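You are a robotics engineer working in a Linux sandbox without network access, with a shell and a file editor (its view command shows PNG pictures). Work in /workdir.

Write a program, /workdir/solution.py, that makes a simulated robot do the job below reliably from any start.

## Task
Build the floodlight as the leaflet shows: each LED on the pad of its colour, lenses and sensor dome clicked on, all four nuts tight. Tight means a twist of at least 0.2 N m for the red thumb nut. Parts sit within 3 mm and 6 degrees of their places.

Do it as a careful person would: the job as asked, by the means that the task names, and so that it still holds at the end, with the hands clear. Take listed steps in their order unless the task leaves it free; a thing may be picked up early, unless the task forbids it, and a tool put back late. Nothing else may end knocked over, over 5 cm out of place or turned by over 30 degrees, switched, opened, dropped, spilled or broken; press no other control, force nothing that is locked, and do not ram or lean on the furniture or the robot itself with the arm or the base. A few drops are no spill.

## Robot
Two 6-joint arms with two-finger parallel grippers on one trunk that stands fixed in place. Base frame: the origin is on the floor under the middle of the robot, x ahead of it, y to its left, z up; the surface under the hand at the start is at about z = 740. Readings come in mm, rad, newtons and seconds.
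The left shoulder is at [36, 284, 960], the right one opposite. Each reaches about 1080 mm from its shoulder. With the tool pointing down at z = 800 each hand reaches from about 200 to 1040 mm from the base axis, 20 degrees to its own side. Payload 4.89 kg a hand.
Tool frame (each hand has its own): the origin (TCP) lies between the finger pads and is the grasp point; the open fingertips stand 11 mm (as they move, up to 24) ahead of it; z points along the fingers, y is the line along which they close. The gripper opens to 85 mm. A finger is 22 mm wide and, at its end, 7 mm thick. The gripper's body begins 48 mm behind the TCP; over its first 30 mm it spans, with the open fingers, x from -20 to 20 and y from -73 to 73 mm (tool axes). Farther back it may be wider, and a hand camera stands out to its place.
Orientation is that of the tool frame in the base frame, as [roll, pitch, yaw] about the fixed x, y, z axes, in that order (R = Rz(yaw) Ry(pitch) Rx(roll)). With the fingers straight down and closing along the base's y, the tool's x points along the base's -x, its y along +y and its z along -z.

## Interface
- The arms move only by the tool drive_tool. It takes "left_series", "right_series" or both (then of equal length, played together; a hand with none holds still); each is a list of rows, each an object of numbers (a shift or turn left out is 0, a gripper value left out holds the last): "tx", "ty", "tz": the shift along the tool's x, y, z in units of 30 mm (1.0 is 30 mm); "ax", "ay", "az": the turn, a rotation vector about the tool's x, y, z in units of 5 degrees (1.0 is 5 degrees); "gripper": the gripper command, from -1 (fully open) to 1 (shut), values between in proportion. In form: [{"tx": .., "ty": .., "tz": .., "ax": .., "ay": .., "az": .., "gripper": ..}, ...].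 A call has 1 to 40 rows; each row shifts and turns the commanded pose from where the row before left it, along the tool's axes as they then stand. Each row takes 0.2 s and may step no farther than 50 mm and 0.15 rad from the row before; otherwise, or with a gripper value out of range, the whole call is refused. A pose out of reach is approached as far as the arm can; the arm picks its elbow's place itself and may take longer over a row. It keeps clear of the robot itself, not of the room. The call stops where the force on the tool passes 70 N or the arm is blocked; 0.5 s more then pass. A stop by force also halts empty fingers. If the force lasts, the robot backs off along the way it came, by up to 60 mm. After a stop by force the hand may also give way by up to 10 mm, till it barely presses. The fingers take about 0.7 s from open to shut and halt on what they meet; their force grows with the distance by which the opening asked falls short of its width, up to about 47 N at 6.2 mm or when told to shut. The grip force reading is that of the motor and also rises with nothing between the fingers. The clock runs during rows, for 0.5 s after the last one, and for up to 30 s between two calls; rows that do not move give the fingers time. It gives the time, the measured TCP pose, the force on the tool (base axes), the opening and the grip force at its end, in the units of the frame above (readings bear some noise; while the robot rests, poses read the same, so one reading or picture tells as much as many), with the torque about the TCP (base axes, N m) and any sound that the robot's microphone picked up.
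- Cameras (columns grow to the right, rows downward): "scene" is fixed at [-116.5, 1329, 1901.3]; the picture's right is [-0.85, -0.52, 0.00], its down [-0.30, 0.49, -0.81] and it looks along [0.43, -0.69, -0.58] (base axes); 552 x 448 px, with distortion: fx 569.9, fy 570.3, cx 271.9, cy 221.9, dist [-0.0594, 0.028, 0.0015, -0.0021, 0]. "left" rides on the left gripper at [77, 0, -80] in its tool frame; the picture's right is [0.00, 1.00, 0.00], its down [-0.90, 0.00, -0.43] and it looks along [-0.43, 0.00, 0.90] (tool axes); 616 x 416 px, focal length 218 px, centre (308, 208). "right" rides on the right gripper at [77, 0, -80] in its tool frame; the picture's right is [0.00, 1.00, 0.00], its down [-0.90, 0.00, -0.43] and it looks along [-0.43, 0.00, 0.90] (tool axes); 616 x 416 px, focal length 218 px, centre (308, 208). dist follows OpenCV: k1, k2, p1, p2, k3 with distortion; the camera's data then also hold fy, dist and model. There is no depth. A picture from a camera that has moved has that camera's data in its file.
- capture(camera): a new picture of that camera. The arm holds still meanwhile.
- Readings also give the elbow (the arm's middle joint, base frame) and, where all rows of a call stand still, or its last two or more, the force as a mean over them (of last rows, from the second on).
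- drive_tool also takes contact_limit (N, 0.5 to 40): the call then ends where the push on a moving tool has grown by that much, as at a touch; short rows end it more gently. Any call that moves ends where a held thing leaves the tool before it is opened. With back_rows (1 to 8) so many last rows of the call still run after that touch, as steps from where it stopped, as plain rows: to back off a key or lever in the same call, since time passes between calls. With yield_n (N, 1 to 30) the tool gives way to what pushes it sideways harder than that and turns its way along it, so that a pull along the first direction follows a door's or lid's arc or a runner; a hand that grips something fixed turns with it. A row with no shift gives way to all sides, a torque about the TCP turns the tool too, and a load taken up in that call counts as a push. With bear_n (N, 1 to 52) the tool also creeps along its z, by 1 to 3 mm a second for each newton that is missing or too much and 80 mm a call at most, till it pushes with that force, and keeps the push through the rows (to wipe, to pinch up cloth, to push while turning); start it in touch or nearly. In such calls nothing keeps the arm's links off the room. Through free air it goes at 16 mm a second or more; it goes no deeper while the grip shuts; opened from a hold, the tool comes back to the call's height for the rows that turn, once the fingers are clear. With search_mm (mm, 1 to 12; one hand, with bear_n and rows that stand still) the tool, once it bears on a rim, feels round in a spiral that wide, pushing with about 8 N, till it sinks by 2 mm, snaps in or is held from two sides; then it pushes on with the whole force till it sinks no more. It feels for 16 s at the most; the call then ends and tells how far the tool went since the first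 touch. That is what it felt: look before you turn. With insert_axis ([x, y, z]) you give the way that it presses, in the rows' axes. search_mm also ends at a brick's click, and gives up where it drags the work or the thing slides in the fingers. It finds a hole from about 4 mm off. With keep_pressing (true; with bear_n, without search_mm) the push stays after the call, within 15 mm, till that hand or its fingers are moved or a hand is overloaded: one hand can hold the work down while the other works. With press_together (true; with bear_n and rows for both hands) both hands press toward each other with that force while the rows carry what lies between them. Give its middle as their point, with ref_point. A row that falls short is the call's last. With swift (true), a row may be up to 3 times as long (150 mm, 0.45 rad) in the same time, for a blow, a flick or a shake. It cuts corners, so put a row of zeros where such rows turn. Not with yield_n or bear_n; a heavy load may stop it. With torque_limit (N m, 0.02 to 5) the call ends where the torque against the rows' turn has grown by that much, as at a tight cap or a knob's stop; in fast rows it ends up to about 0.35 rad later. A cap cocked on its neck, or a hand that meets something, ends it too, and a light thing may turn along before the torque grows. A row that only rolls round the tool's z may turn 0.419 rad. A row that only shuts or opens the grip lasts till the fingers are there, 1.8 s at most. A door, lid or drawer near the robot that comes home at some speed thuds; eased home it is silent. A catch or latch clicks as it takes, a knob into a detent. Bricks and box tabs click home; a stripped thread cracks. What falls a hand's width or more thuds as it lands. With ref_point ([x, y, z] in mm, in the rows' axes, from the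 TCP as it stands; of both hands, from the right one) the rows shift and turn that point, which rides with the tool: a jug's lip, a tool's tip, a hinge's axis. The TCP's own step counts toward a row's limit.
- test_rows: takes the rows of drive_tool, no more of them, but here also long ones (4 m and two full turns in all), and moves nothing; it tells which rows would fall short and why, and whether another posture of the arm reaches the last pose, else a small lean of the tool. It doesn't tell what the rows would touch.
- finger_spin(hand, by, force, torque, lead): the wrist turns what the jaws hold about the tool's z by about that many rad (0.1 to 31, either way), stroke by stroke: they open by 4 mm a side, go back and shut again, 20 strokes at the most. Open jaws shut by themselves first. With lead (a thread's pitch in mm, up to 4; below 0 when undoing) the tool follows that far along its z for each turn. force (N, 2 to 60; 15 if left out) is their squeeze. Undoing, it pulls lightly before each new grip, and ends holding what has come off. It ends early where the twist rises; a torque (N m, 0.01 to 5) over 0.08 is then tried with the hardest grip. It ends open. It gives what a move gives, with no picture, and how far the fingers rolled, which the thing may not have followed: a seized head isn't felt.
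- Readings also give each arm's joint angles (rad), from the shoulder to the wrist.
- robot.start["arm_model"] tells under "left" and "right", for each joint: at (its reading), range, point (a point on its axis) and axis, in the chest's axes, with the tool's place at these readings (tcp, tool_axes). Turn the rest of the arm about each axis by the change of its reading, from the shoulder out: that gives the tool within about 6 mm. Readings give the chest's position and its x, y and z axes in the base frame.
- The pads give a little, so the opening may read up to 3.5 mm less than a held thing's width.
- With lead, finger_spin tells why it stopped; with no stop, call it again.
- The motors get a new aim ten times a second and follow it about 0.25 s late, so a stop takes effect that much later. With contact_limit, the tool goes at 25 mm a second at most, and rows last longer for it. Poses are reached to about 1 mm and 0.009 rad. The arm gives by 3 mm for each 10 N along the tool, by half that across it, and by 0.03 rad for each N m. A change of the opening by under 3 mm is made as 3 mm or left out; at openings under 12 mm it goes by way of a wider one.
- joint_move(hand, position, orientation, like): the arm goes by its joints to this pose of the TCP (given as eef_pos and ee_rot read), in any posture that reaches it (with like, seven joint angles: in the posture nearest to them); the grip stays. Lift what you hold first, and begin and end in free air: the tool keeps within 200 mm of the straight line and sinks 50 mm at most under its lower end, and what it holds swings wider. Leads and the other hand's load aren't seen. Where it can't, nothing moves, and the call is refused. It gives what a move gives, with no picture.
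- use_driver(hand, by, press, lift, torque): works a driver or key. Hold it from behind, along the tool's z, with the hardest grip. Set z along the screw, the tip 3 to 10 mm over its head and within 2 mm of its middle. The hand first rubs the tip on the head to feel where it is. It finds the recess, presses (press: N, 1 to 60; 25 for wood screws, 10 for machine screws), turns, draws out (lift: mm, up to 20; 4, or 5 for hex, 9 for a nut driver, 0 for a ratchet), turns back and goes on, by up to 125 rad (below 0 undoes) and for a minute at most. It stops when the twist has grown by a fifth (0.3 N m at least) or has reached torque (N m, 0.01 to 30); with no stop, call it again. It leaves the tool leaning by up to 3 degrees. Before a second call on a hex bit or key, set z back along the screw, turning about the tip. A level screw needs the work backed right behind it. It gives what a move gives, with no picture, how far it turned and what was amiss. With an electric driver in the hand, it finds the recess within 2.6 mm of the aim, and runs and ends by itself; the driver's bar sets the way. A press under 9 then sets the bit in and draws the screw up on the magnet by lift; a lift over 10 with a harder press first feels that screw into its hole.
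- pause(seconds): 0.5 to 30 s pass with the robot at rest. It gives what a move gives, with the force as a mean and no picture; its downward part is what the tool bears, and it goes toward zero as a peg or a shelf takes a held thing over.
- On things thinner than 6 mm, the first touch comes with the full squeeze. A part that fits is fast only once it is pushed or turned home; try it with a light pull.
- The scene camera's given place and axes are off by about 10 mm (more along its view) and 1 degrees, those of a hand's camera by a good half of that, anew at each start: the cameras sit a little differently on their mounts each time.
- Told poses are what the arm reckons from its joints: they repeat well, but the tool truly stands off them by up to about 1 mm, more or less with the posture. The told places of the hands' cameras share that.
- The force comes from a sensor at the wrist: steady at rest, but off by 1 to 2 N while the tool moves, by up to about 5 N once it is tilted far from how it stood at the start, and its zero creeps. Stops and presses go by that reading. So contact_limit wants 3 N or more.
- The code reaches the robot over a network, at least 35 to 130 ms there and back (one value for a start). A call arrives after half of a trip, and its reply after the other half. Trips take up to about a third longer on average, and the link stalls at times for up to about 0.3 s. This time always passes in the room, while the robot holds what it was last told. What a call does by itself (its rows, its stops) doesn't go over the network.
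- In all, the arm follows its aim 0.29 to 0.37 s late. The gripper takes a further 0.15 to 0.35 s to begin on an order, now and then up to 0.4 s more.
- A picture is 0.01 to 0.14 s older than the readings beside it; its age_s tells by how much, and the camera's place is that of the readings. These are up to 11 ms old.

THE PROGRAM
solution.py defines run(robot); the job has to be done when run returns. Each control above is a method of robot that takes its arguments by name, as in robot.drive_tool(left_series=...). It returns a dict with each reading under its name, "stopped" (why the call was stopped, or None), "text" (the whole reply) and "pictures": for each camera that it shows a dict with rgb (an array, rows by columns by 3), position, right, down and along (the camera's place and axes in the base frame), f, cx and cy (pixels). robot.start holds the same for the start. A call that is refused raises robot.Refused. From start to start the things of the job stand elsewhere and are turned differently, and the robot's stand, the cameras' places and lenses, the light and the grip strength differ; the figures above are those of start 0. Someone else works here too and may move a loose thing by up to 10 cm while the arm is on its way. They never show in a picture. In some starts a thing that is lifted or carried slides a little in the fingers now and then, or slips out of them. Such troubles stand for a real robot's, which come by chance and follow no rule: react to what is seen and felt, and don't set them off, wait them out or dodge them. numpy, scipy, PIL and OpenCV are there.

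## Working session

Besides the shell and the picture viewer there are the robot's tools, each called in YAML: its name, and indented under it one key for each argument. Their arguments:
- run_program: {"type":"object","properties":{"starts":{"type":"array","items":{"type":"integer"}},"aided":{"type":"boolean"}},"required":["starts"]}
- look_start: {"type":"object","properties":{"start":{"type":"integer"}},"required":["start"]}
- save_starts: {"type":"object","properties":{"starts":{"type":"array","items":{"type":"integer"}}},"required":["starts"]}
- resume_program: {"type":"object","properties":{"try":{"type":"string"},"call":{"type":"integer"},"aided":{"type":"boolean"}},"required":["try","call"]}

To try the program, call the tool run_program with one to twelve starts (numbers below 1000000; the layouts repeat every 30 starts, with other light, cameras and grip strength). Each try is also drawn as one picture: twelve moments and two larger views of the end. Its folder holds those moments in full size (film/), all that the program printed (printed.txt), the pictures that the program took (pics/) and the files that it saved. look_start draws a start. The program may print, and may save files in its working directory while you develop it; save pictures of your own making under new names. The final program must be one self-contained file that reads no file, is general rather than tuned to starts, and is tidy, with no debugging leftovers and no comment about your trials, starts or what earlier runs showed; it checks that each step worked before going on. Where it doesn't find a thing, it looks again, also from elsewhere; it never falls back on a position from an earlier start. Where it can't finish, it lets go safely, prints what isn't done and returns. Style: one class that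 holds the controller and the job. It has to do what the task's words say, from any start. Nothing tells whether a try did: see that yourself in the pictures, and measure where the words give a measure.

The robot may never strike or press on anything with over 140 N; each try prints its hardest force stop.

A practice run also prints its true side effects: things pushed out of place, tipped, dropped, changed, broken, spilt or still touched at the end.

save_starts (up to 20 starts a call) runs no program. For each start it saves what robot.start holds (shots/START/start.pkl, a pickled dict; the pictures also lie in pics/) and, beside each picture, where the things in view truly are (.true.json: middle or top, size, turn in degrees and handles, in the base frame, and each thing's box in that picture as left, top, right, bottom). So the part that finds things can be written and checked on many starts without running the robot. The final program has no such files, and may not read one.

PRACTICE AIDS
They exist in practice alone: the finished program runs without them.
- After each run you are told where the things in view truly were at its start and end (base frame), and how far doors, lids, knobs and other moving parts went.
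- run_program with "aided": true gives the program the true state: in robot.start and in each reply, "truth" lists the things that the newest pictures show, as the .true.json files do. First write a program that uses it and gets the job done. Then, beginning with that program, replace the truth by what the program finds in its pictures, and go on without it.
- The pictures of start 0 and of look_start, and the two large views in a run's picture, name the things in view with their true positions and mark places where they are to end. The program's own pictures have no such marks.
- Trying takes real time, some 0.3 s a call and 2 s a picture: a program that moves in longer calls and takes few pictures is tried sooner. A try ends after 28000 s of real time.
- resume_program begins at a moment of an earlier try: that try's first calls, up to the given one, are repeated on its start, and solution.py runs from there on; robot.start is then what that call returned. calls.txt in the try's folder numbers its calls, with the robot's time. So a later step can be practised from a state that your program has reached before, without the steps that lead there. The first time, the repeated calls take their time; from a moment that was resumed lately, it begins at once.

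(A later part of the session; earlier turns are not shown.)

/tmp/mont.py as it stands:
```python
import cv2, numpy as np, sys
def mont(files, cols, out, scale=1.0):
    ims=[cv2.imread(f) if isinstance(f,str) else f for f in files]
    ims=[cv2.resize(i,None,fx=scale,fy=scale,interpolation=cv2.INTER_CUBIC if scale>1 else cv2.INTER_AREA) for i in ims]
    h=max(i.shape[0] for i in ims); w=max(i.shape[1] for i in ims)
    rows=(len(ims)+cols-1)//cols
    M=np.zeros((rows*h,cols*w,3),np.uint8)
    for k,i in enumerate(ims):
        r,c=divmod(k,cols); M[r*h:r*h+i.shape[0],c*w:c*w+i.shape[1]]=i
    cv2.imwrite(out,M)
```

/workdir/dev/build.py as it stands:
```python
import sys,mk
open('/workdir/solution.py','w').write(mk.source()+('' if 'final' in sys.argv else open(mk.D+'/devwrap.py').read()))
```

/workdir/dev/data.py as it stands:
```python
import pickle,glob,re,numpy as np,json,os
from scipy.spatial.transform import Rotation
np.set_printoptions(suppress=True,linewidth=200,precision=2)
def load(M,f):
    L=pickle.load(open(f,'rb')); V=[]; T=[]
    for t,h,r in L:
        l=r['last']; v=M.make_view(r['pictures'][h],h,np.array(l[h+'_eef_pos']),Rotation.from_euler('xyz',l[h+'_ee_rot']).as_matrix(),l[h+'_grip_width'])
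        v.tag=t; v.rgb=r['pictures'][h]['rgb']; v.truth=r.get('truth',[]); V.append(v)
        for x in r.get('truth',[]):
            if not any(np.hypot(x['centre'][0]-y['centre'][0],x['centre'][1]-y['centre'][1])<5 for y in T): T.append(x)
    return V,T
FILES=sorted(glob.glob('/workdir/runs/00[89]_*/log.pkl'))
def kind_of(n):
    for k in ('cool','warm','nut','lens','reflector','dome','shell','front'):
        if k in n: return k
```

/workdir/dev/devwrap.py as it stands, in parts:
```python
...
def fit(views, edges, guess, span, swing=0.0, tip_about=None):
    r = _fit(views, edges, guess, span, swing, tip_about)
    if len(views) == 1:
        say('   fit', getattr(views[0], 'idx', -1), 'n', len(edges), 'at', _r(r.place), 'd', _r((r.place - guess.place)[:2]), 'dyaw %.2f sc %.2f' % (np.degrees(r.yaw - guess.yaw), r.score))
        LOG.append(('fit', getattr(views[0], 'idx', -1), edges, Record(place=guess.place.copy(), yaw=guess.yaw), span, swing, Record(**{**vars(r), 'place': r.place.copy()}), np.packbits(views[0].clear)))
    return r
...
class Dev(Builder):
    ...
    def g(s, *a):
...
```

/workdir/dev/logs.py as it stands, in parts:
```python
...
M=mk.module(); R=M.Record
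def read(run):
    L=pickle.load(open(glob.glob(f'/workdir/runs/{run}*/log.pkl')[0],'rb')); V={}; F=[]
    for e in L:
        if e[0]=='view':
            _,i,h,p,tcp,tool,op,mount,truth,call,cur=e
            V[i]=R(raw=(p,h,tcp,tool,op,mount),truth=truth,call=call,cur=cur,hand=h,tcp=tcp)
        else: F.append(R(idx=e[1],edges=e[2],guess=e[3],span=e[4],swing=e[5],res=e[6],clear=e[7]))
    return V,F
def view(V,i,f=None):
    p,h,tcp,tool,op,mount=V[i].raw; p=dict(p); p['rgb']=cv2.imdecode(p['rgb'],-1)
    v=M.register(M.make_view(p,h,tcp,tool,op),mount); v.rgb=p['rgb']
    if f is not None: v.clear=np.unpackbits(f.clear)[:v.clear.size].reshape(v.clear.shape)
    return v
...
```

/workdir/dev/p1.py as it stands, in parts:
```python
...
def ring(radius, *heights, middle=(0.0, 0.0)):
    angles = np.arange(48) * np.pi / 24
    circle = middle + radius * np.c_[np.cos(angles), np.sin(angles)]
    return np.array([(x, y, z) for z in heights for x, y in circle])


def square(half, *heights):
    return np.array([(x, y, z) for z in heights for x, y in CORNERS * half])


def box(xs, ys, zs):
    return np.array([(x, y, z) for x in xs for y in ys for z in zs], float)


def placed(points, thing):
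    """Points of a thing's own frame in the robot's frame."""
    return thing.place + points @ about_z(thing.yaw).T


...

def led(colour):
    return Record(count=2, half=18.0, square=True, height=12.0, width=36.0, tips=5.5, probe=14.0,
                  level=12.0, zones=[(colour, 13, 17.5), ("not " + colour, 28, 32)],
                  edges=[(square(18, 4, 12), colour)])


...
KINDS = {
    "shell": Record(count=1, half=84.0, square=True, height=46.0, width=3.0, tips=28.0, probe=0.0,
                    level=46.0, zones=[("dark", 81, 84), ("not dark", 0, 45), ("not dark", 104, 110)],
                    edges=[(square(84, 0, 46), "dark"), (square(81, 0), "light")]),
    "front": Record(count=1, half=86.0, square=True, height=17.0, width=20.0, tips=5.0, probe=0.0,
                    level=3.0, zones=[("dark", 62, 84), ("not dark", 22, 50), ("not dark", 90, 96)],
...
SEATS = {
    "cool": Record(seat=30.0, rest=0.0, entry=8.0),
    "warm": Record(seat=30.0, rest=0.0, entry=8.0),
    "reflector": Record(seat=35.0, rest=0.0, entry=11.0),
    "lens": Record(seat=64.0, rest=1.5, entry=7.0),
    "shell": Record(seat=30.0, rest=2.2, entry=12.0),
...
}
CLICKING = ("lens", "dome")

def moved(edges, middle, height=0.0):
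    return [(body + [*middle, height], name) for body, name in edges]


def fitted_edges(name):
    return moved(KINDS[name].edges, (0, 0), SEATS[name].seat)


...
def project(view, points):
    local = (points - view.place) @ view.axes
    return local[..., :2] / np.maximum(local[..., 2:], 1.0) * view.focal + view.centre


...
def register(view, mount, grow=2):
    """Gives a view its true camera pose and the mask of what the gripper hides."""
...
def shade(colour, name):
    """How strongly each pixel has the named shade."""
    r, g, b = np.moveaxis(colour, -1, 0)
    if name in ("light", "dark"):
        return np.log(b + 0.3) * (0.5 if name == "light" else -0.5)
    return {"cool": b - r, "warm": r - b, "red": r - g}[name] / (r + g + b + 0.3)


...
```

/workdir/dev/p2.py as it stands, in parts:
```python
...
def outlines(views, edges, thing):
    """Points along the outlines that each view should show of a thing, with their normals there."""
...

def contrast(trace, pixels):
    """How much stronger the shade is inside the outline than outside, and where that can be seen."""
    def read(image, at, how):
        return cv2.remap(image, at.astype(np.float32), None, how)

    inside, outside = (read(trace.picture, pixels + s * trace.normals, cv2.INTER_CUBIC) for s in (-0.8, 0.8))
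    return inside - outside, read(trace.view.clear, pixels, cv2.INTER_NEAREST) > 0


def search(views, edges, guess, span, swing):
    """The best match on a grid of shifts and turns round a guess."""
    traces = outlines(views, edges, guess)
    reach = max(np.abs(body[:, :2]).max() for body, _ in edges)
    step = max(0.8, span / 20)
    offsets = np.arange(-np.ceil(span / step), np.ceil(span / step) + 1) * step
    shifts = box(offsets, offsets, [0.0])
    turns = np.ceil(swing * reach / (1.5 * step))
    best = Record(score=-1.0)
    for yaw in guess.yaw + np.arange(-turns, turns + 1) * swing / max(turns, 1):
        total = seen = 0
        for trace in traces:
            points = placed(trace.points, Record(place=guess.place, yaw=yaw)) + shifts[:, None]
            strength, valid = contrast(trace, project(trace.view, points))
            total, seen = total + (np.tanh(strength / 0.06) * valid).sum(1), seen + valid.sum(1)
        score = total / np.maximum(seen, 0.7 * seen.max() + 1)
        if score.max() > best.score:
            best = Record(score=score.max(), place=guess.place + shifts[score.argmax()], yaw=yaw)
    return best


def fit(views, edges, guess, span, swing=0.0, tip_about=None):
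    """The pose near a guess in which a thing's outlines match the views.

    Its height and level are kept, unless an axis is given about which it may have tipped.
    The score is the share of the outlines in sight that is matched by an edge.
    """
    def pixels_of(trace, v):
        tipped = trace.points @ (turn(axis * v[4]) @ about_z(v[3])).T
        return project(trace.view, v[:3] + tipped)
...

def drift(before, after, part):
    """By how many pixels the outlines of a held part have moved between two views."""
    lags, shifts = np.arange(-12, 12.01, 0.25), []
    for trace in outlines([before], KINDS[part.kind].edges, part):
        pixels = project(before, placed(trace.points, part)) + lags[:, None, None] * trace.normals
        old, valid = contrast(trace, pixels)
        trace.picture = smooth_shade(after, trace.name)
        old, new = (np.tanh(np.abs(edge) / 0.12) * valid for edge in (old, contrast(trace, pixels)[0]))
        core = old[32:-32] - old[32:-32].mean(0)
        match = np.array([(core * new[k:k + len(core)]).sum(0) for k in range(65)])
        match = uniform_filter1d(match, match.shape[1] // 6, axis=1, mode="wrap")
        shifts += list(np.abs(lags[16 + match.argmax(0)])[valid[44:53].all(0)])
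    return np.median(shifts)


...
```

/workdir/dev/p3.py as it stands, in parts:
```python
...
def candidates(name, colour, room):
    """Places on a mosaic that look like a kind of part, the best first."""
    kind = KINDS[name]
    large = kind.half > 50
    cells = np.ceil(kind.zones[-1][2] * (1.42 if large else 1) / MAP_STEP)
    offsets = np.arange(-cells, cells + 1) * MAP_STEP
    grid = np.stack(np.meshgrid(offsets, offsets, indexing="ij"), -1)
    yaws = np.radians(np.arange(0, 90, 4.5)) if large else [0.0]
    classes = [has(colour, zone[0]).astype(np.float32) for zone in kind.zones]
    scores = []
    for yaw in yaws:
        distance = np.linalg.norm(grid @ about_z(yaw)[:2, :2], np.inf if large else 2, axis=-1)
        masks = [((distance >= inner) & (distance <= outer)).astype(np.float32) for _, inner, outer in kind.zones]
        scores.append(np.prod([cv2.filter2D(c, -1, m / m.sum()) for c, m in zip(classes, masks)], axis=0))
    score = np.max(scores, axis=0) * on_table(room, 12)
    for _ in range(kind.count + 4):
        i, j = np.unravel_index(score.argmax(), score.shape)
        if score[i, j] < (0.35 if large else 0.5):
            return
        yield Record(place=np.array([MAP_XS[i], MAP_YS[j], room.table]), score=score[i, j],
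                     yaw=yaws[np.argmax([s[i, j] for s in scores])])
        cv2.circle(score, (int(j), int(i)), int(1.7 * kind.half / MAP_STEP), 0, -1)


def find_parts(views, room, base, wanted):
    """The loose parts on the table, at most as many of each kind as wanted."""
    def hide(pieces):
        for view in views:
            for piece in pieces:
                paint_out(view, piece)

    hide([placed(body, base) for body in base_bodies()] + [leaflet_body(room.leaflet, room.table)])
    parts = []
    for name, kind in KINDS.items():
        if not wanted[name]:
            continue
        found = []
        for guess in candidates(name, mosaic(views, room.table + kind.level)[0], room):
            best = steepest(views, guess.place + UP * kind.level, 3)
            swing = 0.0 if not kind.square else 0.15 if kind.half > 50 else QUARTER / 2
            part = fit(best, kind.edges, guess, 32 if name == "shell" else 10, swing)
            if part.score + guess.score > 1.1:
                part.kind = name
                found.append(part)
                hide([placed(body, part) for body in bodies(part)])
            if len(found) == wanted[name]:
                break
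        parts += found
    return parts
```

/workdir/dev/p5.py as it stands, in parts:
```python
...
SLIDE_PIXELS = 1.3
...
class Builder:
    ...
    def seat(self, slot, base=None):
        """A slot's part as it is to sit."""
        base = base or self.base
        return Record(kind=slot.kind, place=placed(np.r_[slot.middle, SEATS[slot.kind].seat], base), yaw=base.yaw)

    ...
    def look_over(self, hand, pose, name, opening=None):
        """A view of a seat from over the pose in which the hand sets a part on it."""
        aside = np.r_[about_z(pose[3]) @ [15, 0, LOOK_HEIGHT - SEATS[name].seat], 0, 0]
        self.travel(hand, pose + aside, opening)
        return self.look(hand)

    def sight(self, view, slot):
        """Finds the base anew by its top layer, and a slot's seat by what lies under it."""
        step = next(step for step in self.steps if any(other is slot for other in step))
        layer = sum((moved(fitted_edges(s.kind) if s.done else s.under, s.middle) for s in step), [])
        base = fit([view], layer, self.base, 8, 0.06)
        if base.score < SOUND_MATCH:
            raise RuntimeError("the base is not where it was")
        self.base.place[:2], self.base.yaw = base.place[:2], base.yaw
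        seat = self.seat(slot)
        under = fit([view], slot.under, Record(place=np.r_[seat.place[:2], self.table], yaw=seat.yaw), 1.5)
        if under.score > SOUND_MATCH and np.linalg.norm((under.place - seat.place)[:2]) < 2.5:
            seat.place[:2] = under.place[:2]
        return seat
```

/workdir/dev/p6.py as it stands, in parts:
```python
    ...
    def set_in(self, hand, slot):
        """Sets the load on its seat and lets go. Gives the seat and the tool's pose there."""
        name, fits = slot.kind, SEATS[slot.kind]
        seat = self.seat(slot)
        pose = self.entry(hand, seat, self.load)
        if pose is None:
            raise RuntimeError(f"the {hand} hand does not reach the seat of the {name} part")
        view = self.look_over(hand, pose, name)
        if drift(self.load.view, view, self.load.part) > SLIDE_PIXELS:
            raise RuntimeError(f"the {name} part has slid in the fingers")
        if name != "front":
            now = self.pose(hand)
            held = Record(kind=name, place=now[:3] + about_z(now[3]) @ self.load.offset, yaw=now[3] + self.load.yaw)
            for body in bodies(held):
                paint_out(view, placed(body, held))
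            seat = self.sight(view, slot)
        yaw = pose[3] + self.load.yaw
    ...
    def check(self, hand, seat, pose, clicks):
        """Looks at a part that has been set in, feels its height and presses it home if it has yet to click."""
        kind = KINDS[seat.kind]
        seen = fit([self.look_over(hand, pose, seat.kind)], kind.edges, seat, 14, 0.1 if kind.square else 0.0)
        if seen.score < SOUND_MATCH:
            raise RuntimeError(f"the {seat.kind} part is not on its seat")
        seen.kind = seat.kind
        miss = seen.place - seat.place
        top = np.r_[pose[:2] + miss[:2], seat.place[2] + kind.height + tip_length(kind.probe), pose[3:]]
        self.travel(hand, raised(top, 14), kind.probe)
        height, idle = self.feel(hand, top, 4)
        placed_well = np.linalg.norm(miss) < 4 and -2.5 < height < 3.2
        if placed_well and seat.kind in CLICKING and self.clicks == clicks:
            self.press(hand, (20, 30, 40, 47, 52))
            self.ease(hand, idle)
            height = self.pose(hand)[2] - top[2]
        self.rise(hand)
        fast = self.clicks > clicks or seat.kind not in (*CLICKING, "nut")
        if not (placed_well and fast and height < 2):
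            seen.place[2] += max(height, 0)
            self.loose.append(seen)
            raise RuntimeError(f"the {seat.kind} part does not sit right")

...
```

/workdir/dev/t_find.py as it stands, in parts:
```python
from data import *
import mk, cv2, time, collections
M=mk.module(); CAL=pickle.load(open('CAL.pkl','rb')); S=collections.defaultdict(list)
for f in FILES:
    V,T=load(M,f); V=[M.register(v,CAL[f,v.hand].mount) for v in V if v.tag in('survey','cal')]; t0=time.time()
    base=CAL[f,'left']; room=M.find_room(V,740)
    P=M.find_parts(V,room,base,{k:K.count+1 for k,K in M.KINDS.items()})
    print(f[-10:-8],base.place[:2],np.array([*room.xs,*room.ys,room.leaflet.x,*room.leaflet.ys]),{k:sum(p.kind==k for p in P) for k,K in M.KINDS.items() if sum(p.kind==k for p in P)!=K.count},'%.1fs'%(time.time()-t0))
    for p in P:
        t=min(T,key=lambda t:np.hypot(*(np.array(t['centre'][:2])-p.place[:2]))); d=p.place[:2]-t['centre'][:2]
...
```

View /workdir/dev/m.png

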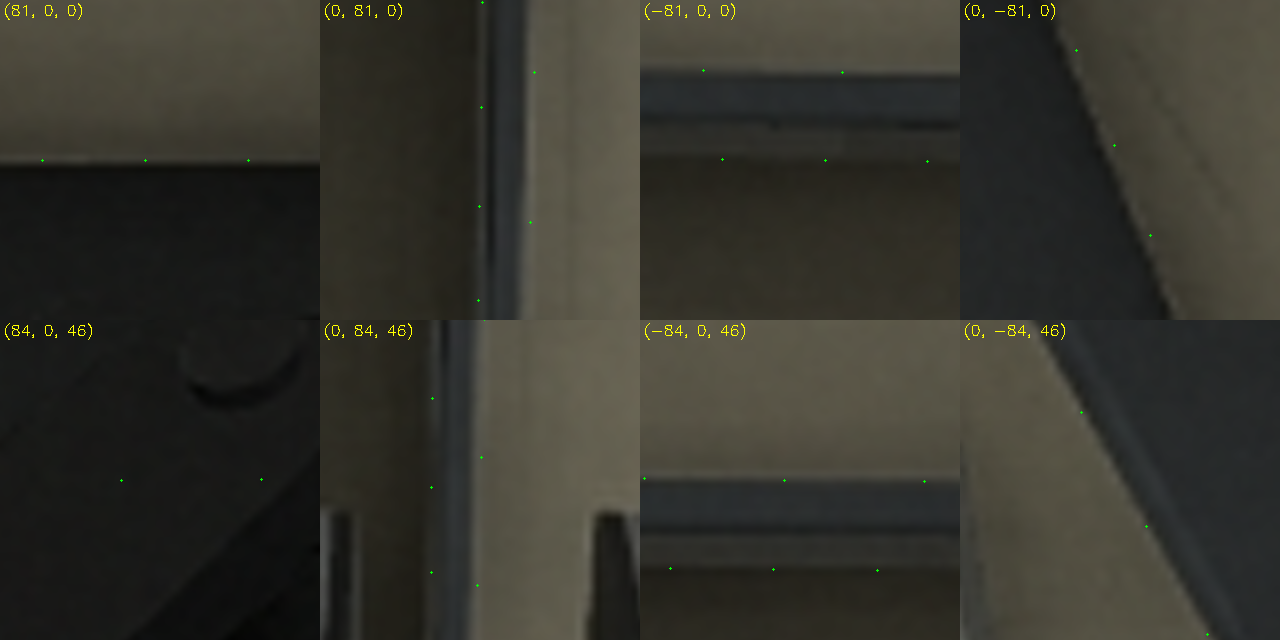

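```bash
cd /workdir/dev; nproc; python - <<'E'
s=open('p2.py').read()
s=s.replace('''def contrast(trace, pixels):''','''def contrast(trace, pixels, reach=0.8):''').replace("for s in (-0.8, 0.8))","for s in (-reach, reach))")
a=s.index('def search('); b=s.index('def fit(')
s=s[:a]+'''def search(views, edges, guess, span, swing):
    """The best match on a grid of shifts and turns round a guess, then on finer grids round that match."""
    traces = outlines(views, edges, guess)
    radius = max(np.linalg.norm(body[:, :2], axis=1).max() for body, _ in edges)
    pixel = np.mean([np.linalg.norm(view.place - guess.place) / view.focal for view in views])
    step = max(span / 20, min(pixel, 1.0))
    best = guess
    for _ in range(2):
        offsets = np.arange(-np.ceil(span / step), np.ceil(span / step) + 1) * step
        shifts = box(offsets, offsets, [0.0])
        turns = np.ceil(swing * radius / (1.5 * step))
        matches = []
        for yaw in best.yaw + np.arange(-turns, turns + 1) * swing / max(turns, 1):
            total = seen = 0
            for trace in traces:
                points = placed(trace.points, Record(place=best.place, yaw=yaw)) + shifts[:, None]
                strength, valid = contrast(trace, project(trace.view, points), 0.6 + 0.7 * step / pixel)
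                total, seen = total + (np.tanh(strength / 0.12) * valid).sum(1), seen + valid.sum(1)
            score = total / np.maximum(seen, 0.7 * seen.max() + 1)
            matches.append(Record(score=score.max(), place=best.place + shifts[score.argmax()], yaw=yaw))
        best = max(matches, key=lambda match: match.score)
        span, swing, step = 1.5 * step, min(swing, 2 * step / radius), step / 3
    return best


'''+s[b:]
a=s.index('def fit('); b=s.index('def drift(')
s=s[:a]+'''def fit(views, edges, guess, span, swing=0.0):
    """The level pose near a guess, at its height, in which a thing's outlines match the views.

    The score is the share of the outlines in sight that is matched by an edge.
    """
    def pose(v):
        return Record(place=np.array([v[0], v[1], guess.place[2]]), yaw=v[2])

    def misses(v):
        return np.concatenate([((project(t.view, placed(t.points, pose(v))) - t.found) * t.normals).sum(1) * t.weight
                               for t in traces] + [(v - start) * [0.1, 0.1, 1 if swing else 1e4]])

    coarse = search(views, edges, guess, span, swing)
    values = start = np.r_[coarse.place[:2], coarse.yaw]
    traces = outlines(views, edges, coarse)
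    for width in (2.0, 1.5, 1.5):
        offsets = np.arange(-width, width + 0.01, 0.125)
        for trace in traces:
            pixels = project(trace.view, placed(trace.points, pose(values)))
            strength, valid = contrast(trace, pixels + offsets[:, None, None] * trace.normals)
            peak = strength.argmax(0)
            trace.found, trace.valid = pixels + offsets[peak, None] * trace.normals, valid.all(0)
            inner = (peak > 0) & (peak < len(offsets) - 1)
            trace.weight = np.clip(strength.max(0) / 0.06, 0, 1) * trace.valid * inner
        values = least_squares(misses, values, loss="cauchy", f_scale=0.5, x_scale="jac").x
    weight, valid = (np.concatenate([getattr(t, name) for t in traces]) for name in ("weight", "valid"))
    matched = (weight > 0.4) & (np.abs(misses(values)[:len(weight)]) < 0.8 * weight)
    found = pose(values)
    found.score = matched.sum() / max(valid.sum(), 0.35 * len(valid))
    return found


'''+s[b:]
open('p2.py','w').write(s)
s=open('devwrap.py').read()
s=s.replace("swing=0.0, tip_about=None","swing=0.0").replace("swing, tip_about)","swing)")
open('devwrap.py','w').write(s)
s=open('p1.py').read()
s=s.replace('''    return {"cool": b - r, "warm": r - b, "red": r - g}[name] / (r + g + b + 0.3)''','''    if name in ("bluer", "redder"):
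        return (b - r) * (0.35 if name == "bluer" else -0.35)
    return {"cool": b - r, "warm": r - b, "red": r - g}[name] / (r + g + b + 0.3)''')
open('p1.py','w').write(s)
E
cat > t_led.py <<'E'
from logs import *
import collections
from data import kind_of
import data
V,F=read('019'); S=collections.defaultdict(list)
def models(c):
    a,b=('bluer','redder') if c=='cool' else ('redder','bluer')
    return {'old':[(M.square(18,4,12),c)],'top':[(M.square(18,12),a)],'top+ring':[(M.square(18,12),a),(M.ring(12,12),b)],'ring':[(M.ring(12,12),b)],'sil5+ring':[(M.square(18,5,12),c),(M.ring(12,12),b)]}
for i,(x,y,c) in {27:(736,-21,'warm'),31:(736,51,'cool'),35:(664,-21,'cool'),39:(664,51,'warm'),42:(736,-21,'warm'),46:(736,51,'cool'),50:(664,-21,'cool'),54:(664,51,'warm')}.items():
    f=[f for f in F if f.idx==i][-1]; v=view(V,i,f)
    for n,e in models(c).items():
        r=M.fit([v],e,R(place=np.array([x,y,770.35]),yaw=0.),4,0.05 if n!='ring' else 0); S['base',n].append(np.r_[r.place[:2]-[x+.3,y-.3],np.degrees(r.yaw),r.score])
CAL=pickle.load(open('CAL.pkl','rb'))
for f in data.FILES:
    W,T=data.load(M,f)
    for v in W:
        if not v.tag.startswith('hover'): continue
        t=min(T,key=lambda t:np.hypot(*(np.array(t['centre'][:2])-v.tcp[:2]))); k=kind_of(t['name'])
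        if k not in('cool','warm'): continue
        M.register(v,CAL[f,v.hand].mount); g=R(place=np.r_[t['centre'][:2],740.],yaw=np.radians(t['yaw']))
        for n,e in models(k).items():
            r=M.fit([v],e,g,6,0.1 if n!='ring' else 0); S['table',n].append(np.r_[-((r.place-g.place)@v.tool)[:2]*[1,-1],np.degrees(r.yaw-g.yaw),r.score])
for k,a in S.items(): print(k,len(a),'mean',np.mean(a,0),'sd',np.std(a,0))
E
python t_led.py
```

```text
2
('base', 'old') 8 mean [ 0.28 -1.42 -0.13  0.77] sd [0.29 0.2  0.33 0.03]
('base', 'top') 8 mean [-0.41 -0.38 -0.05  0.87] sd [0.36 0.27 0.3  0.13]
('base', 'top+ring') 8 mean [-0.53  0.03 -0.07  0.84] sd [0.41 0.34 0.17 0.03]
('base', 'ring') 8 mean [-0.8   0.39 -0.    0.85] sd [0.69 0.4  0.   0.17]
('base', 'sil5+ring') 8 mean [ 0.03  0.27 -0.43  0.67] sd [0.25 0.95 0.79 0.04]
('table', 'old') 19 mean [ 0.63 -0.28  0.08  0.9 ] sd [0.52 0.71 0.35 0.07]
('table', 'top') 19 mean [-0.68 -0.03 -0.03  0.84] sd [0.59 0.77 0.53 0.07]
('table', 'top+ring') 19 mean [-0.82  0.05 -0.04  0.83] sd [0.62 0.73 0.5  0.04]
('table', 'ring') 19 mean [-0.94  0.37  0.    0.9 ] sd [0.74 0.84 0.   0.14]
('table', 'sil5+ring') 19 mean [ 0.26 -0.18 -0.01  0.72] sd [0.56 0.69 0.41 0.08]
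```

```bash
cd /workdir/dev; python - <<'E'
s=open('t_led.py').read()
a=s.index("    return {'old'"); b=s.index("for i,(x,y,c)")
s=s[:a]+"""    return {'s5':[(M.square(18,5,12),c)],'s6':[(M.square(18,6,12),c)],'s6.18.3':[(M.square(18.3,6,12),c)],'t11':[(M.square(18,11),a),(M.ring(12,11),b)],'t11b':[(M.square(17.7,11),a),(M.ring(11.7,10.5),b)],'t10':[(M.square(18,10.5),a),(M.ring(11.5,10),b)]}
"""+s[b:]
open('t_led.py','w').write(s)
E
python t_led.py
```

```text
('base', 's5') 8 mean [ 0.17 -1.42 -0.14  0.77] sd [0.28 0.2  0.31 0.02]
('base', 's6') 8 mean [ 0.03 -1.42 -0.11  0.77] sd [0.29 0.19 0.35 0.03]
('base', 's6.18.3') 8 mean [ 0.13 -1.12 -0.11  0.73] sd [0.27 0.21 0.33 0.02]
('base', 't11') 8 mean [-0.29  0.07 -0.09  0.83] sd [0.44 0.39 0.2  0.03]
('base', 't11b') 8 mean [-0.4   0.   -0.2   0.64] sd [0.58 0.66 0.24 0.07]
('base', 't10') 8 mean [-0.06  0.04 -0.17  0.73] sd [0.44 0.59 0.1  0.05]
('table', 's5') 19 mean [ 0.46 -0.3   0.09  0.9 ] sd [0.53 0.71 0.34 0.07]
('table', 's6') 19 mean [ 0.27 -0.29  0.07  0.87] sd [0.53 0.72 0.37 0.08]
('table', 's6.18.3') 19 mean [ 0.41 -0.4  -0.    0.94] sd [0.53 0.7  0.4  0.03]
('table', 't11') 19 mean [-0.53  0.06 -0.08  0.81] sd [0.63 0.74 0.43 0.04]
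('table', 't11b') 19 mean [-0.58  0.04 -0.04  0.67] sd [0.8  0.73 0.45 0.08]
('table', 't10') 19 mean [-0.23 -0.08  0.01  0.73] sd [0.7  0.74 0.54 0.06]
```

```bash
cd /workdir/dev; python - <<'E'
s=open('p1.py').read()
s=s.replace('''def led(colour):
    return Record(''','''def led(colour):
    tint, other = ("bluer", "redder") if colour == "cool" else ("redder", "bluer")
    return Record(''').replace('''edges=[(square(18, 4, 12), colour)])''','''edges=[(square(18.3, 7, 12), colour)], seated=[(square(18, 11), tint), (ring(12, 11), other)])''')
s=s.replace('''def fitted_edges(name):
    return moved(KINDS[name].edges, (0, 0), SEATS[name].seat)''','''def seated_edges(name):
    """The edges of a part as it looks on the base."""
    return getattr(KINDS[name], "seated", KINDS[name].edges)


def fitted_edges(name):
    return moved(seated_edges(name), (0, 0), SEATS[name].seat)''')
open('p1.py','w').write(s)
s=open('p5.py').read()
s=s.replace("base = fit([view], layer, self.base, 8, 0.06)","base = fit([view], layer, self.base, 8, 0.0 if slot.kind == \"dome\" else 0.06)")
open('p5.py','w').write(s)
s=open('p6.py').read()
s=s.replace("> SLIDE_PIXELS:","> SLIDE_PIXELS * (2.5 if name in LARGE else 1):")
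s=s.replace('''        seen = fit([self.look_over(hand, pose, seat.kind)], kind.edges, seat, 14, 0.1 if kind.square else 0.0)''','''        view = self.look_over(hand, pose, seat.kind)
        seen = fit([view], seated_edges(seat.kind), seat, 14, 0.1 if kind.square else 0.0)''')
open('p6.py','w').write(s)
s=open('p1.py').read()
s=s.replace('CLICKING = ("lens", "dome")','CLICKING, LARGE = ("lens", "dome"), ("shell", "front")')
open('p1.py','w').write(s)
s=open('p3.py').read()
s=s.replace("large = kind.half > 50","large = name in LARGE").replace("0.15 if kind.half > 50 else","0.15 if name in LARGE else")
open('p3.py','w').write(s)
E
cat > t_re.py <<'E'
from logs import *
import time
V,F=read(sys.argv[1]); rng=np.random.default_rng(0)
for f in F:
    v=view(V,f.idx,f); o=[]; t0=time.time()
    for k in range(3):
        g=R(place=f.guess.place+np.r_[rng.uniform(-.4,.4,2)*f.span,0],yaw=f.guess.yaw+rng.uniform(-.4,.4)*f.swing)
        r=M.fit([v],f.edges,g,f.span,f.swing); o.append(np.r_[r.place[:2]-f.res.place[:2],np.degrees(r.yaw-f.res.yaw)*(f.swing>0),r.score])
    o=np.array(o)
    if np.abs(o[:,:3]).max()>0.5: print(f.idx,V[f.idx].cur,len(f.edges),f.edges[0][1],'%.2f'%f.res.score,*o,'%.1fs'%((time.time()-t0)/3))
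E
python t_re.py 019; python t_find.py 2>&1 | tail -12
```

```text
42 set_in 4 cool 0.49 [-0.51  0.07 -0.33  0.54] [-0.47  0.03 -0.34  0.53] [-0.48  0.06 -0.36  0.54] 0.1s
46 set_in 5 cool 0.58 [-0.12  0.74 -0.52  0.58] [-0.14  0.77 -0.54  0.6 ] [-0.14  0.78 -0.55  0.61] 0.1s
55 check 2 light 0.64 [ 0.02  0.01 -0.    0.63] [ 0.02  0.01 -0.    0.63] [4.76 0.52 0.   0.28] 0.0s
72 pick 2 dark 0.50 [-0.    0.02  0.    0.49] [-0.01  0.02  0.    0.49] [ 2.21  0.87 -0.05  0.44] 0.4s
103 set_in 1 light 0.95 [-0.06  0.12  3.    1.  ] [-0.01  0.14 35.98  1.  ] [-0.04  0.13 35.5   0.97] 0.0s
104 check 1 light 0.56 [ 0.05 -0.   -0.    0.56] [ 0.02 -0.01  0.    0.56] [ 1.46 -0.97  0.    0.49] 0.0s
17 [799.91 -35.02] [ 372. 1180. -636.  568.  990. -246.  190.] {'reflector': 5} 14.6s
Traceback (most recent call last):
  File "/workdir/dev/t_find.py", line 12, in <module>
    S[p.kind].append([np.hypot(*d) if ok else np.nan,abs(M.wrap(np.degrees(p.yaw)-t['yaw'],90)) if ok and M.KINDS[p.kind].square else np.nan,p.score,p.z])
                                                                                                                                                     ^^^
AttributeError: 'types.SimpleNamespace' object has no attribute 'z'
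```

```bash
cd /workdir/dev && ls -la && wc -l p*.py
```

```text
total 3732
drwxr-xr-x 2 agent agent    4096 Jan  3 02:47 .
drwxr-xr-x 7 agent agent    4096 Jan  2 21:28 ..
-rw-r--r-- 1 agent agent     567 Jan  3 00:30 C0.pkl
-rw-r--r-- 1 agent agent   18167 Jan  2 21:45 CAL.pkl
-rw-r--r-- 1 agent agent     293 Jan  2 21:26 D0.pkl
-rw-r--r-- 1 agent agent   78527 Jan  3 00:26 LAY.pkl
-rw-r--r-- 1 agent agent     131 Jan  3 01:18 build.py
-rw-r--r-- 1 agent agent    1651 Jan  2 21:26 cal0.py
-rw-r--r-- 1 agent agent     819 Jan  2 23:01 data.py
-rw-r--r-- 1 agent agent    3499 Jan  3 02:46 devwrap.py
-rw-r--r-- 1 agent agent    2210 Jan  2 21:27 geo.py
-rw-r--r-- 1 agent agent    2074 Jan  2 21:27 lib0.py
-rw-r--r-- 1 agent agent    3278 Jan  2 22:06 lib1.py
-rw-r--r-- 1 agent agent    1744 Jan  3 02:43 logs.py
-rw-r--r-- 1 agent agent  386656 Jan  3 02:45 m.png
-rw-r--r-- 1 agent agent 3133314 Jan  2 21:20 m2.png
-rw-r--r-- 1 agent agent     295 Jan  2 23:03 mk.py
-rw-r--r-- 1 agent agent     524 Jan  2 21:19 mont.py
-rw-r--r-- 1 agent agent   15092 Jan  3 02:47 p1.py
-rw-r--r-- 1 agent agent    8096 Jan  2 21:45 p1_head.py
-rw-r--r-- 1 agent agent    6041 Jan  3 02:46 p2.py
-rw-r--r-- 1 agent agent    4675 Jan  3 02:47 p3.py
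-rw-r--r-- 1 agent agent    9183 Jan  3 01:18 p4.py
-rw-r--r-- 1 agent agent   13573 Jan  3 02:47 p5.py
-rw-r--r-- 1 agent agent   13165 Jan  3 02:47 p6.py
-rw-r--r-- 1 agent agent    1714 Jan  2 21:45 t_cal.py
-rw-r--r-- 1 agent agent    1988 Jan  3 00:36 t_drift.py
-rw-r--r-- 1 agent agent    1135 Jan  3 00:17 t_find.py
-rw-r--r-- 1 agent agent    1450 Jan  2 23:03 t_fit.py
-rw-r--r-- 1 agent agent    1663 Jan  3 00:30 t_hold.py
-rw-r--r-- 1 agent agent    1566 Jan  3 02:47 t_led.py
-rw-r--r-- 1 agent agent     979 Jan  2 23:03 t_look.py
-rw-r--r-- 1 agent agent     602 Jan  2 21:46 t_mos.py
-rw-r--r-- 1 agent agent    1081 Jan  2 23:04 t_prof.py
-rw-r--r-- 1 agent agent     573 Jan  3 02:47 t_re.py
-rw-r--r-- 1 agent agent     645 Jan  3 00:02 t_room.py
-rw-r--r-- 1 agent agent    1227 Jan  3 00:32 t_stud.py
  329 p1.py
  187 p1_head.py
  118 p2.py
   95 p3.py
  197 p4.py
  278 p5.py
  260 p6.py
 1464 total
```

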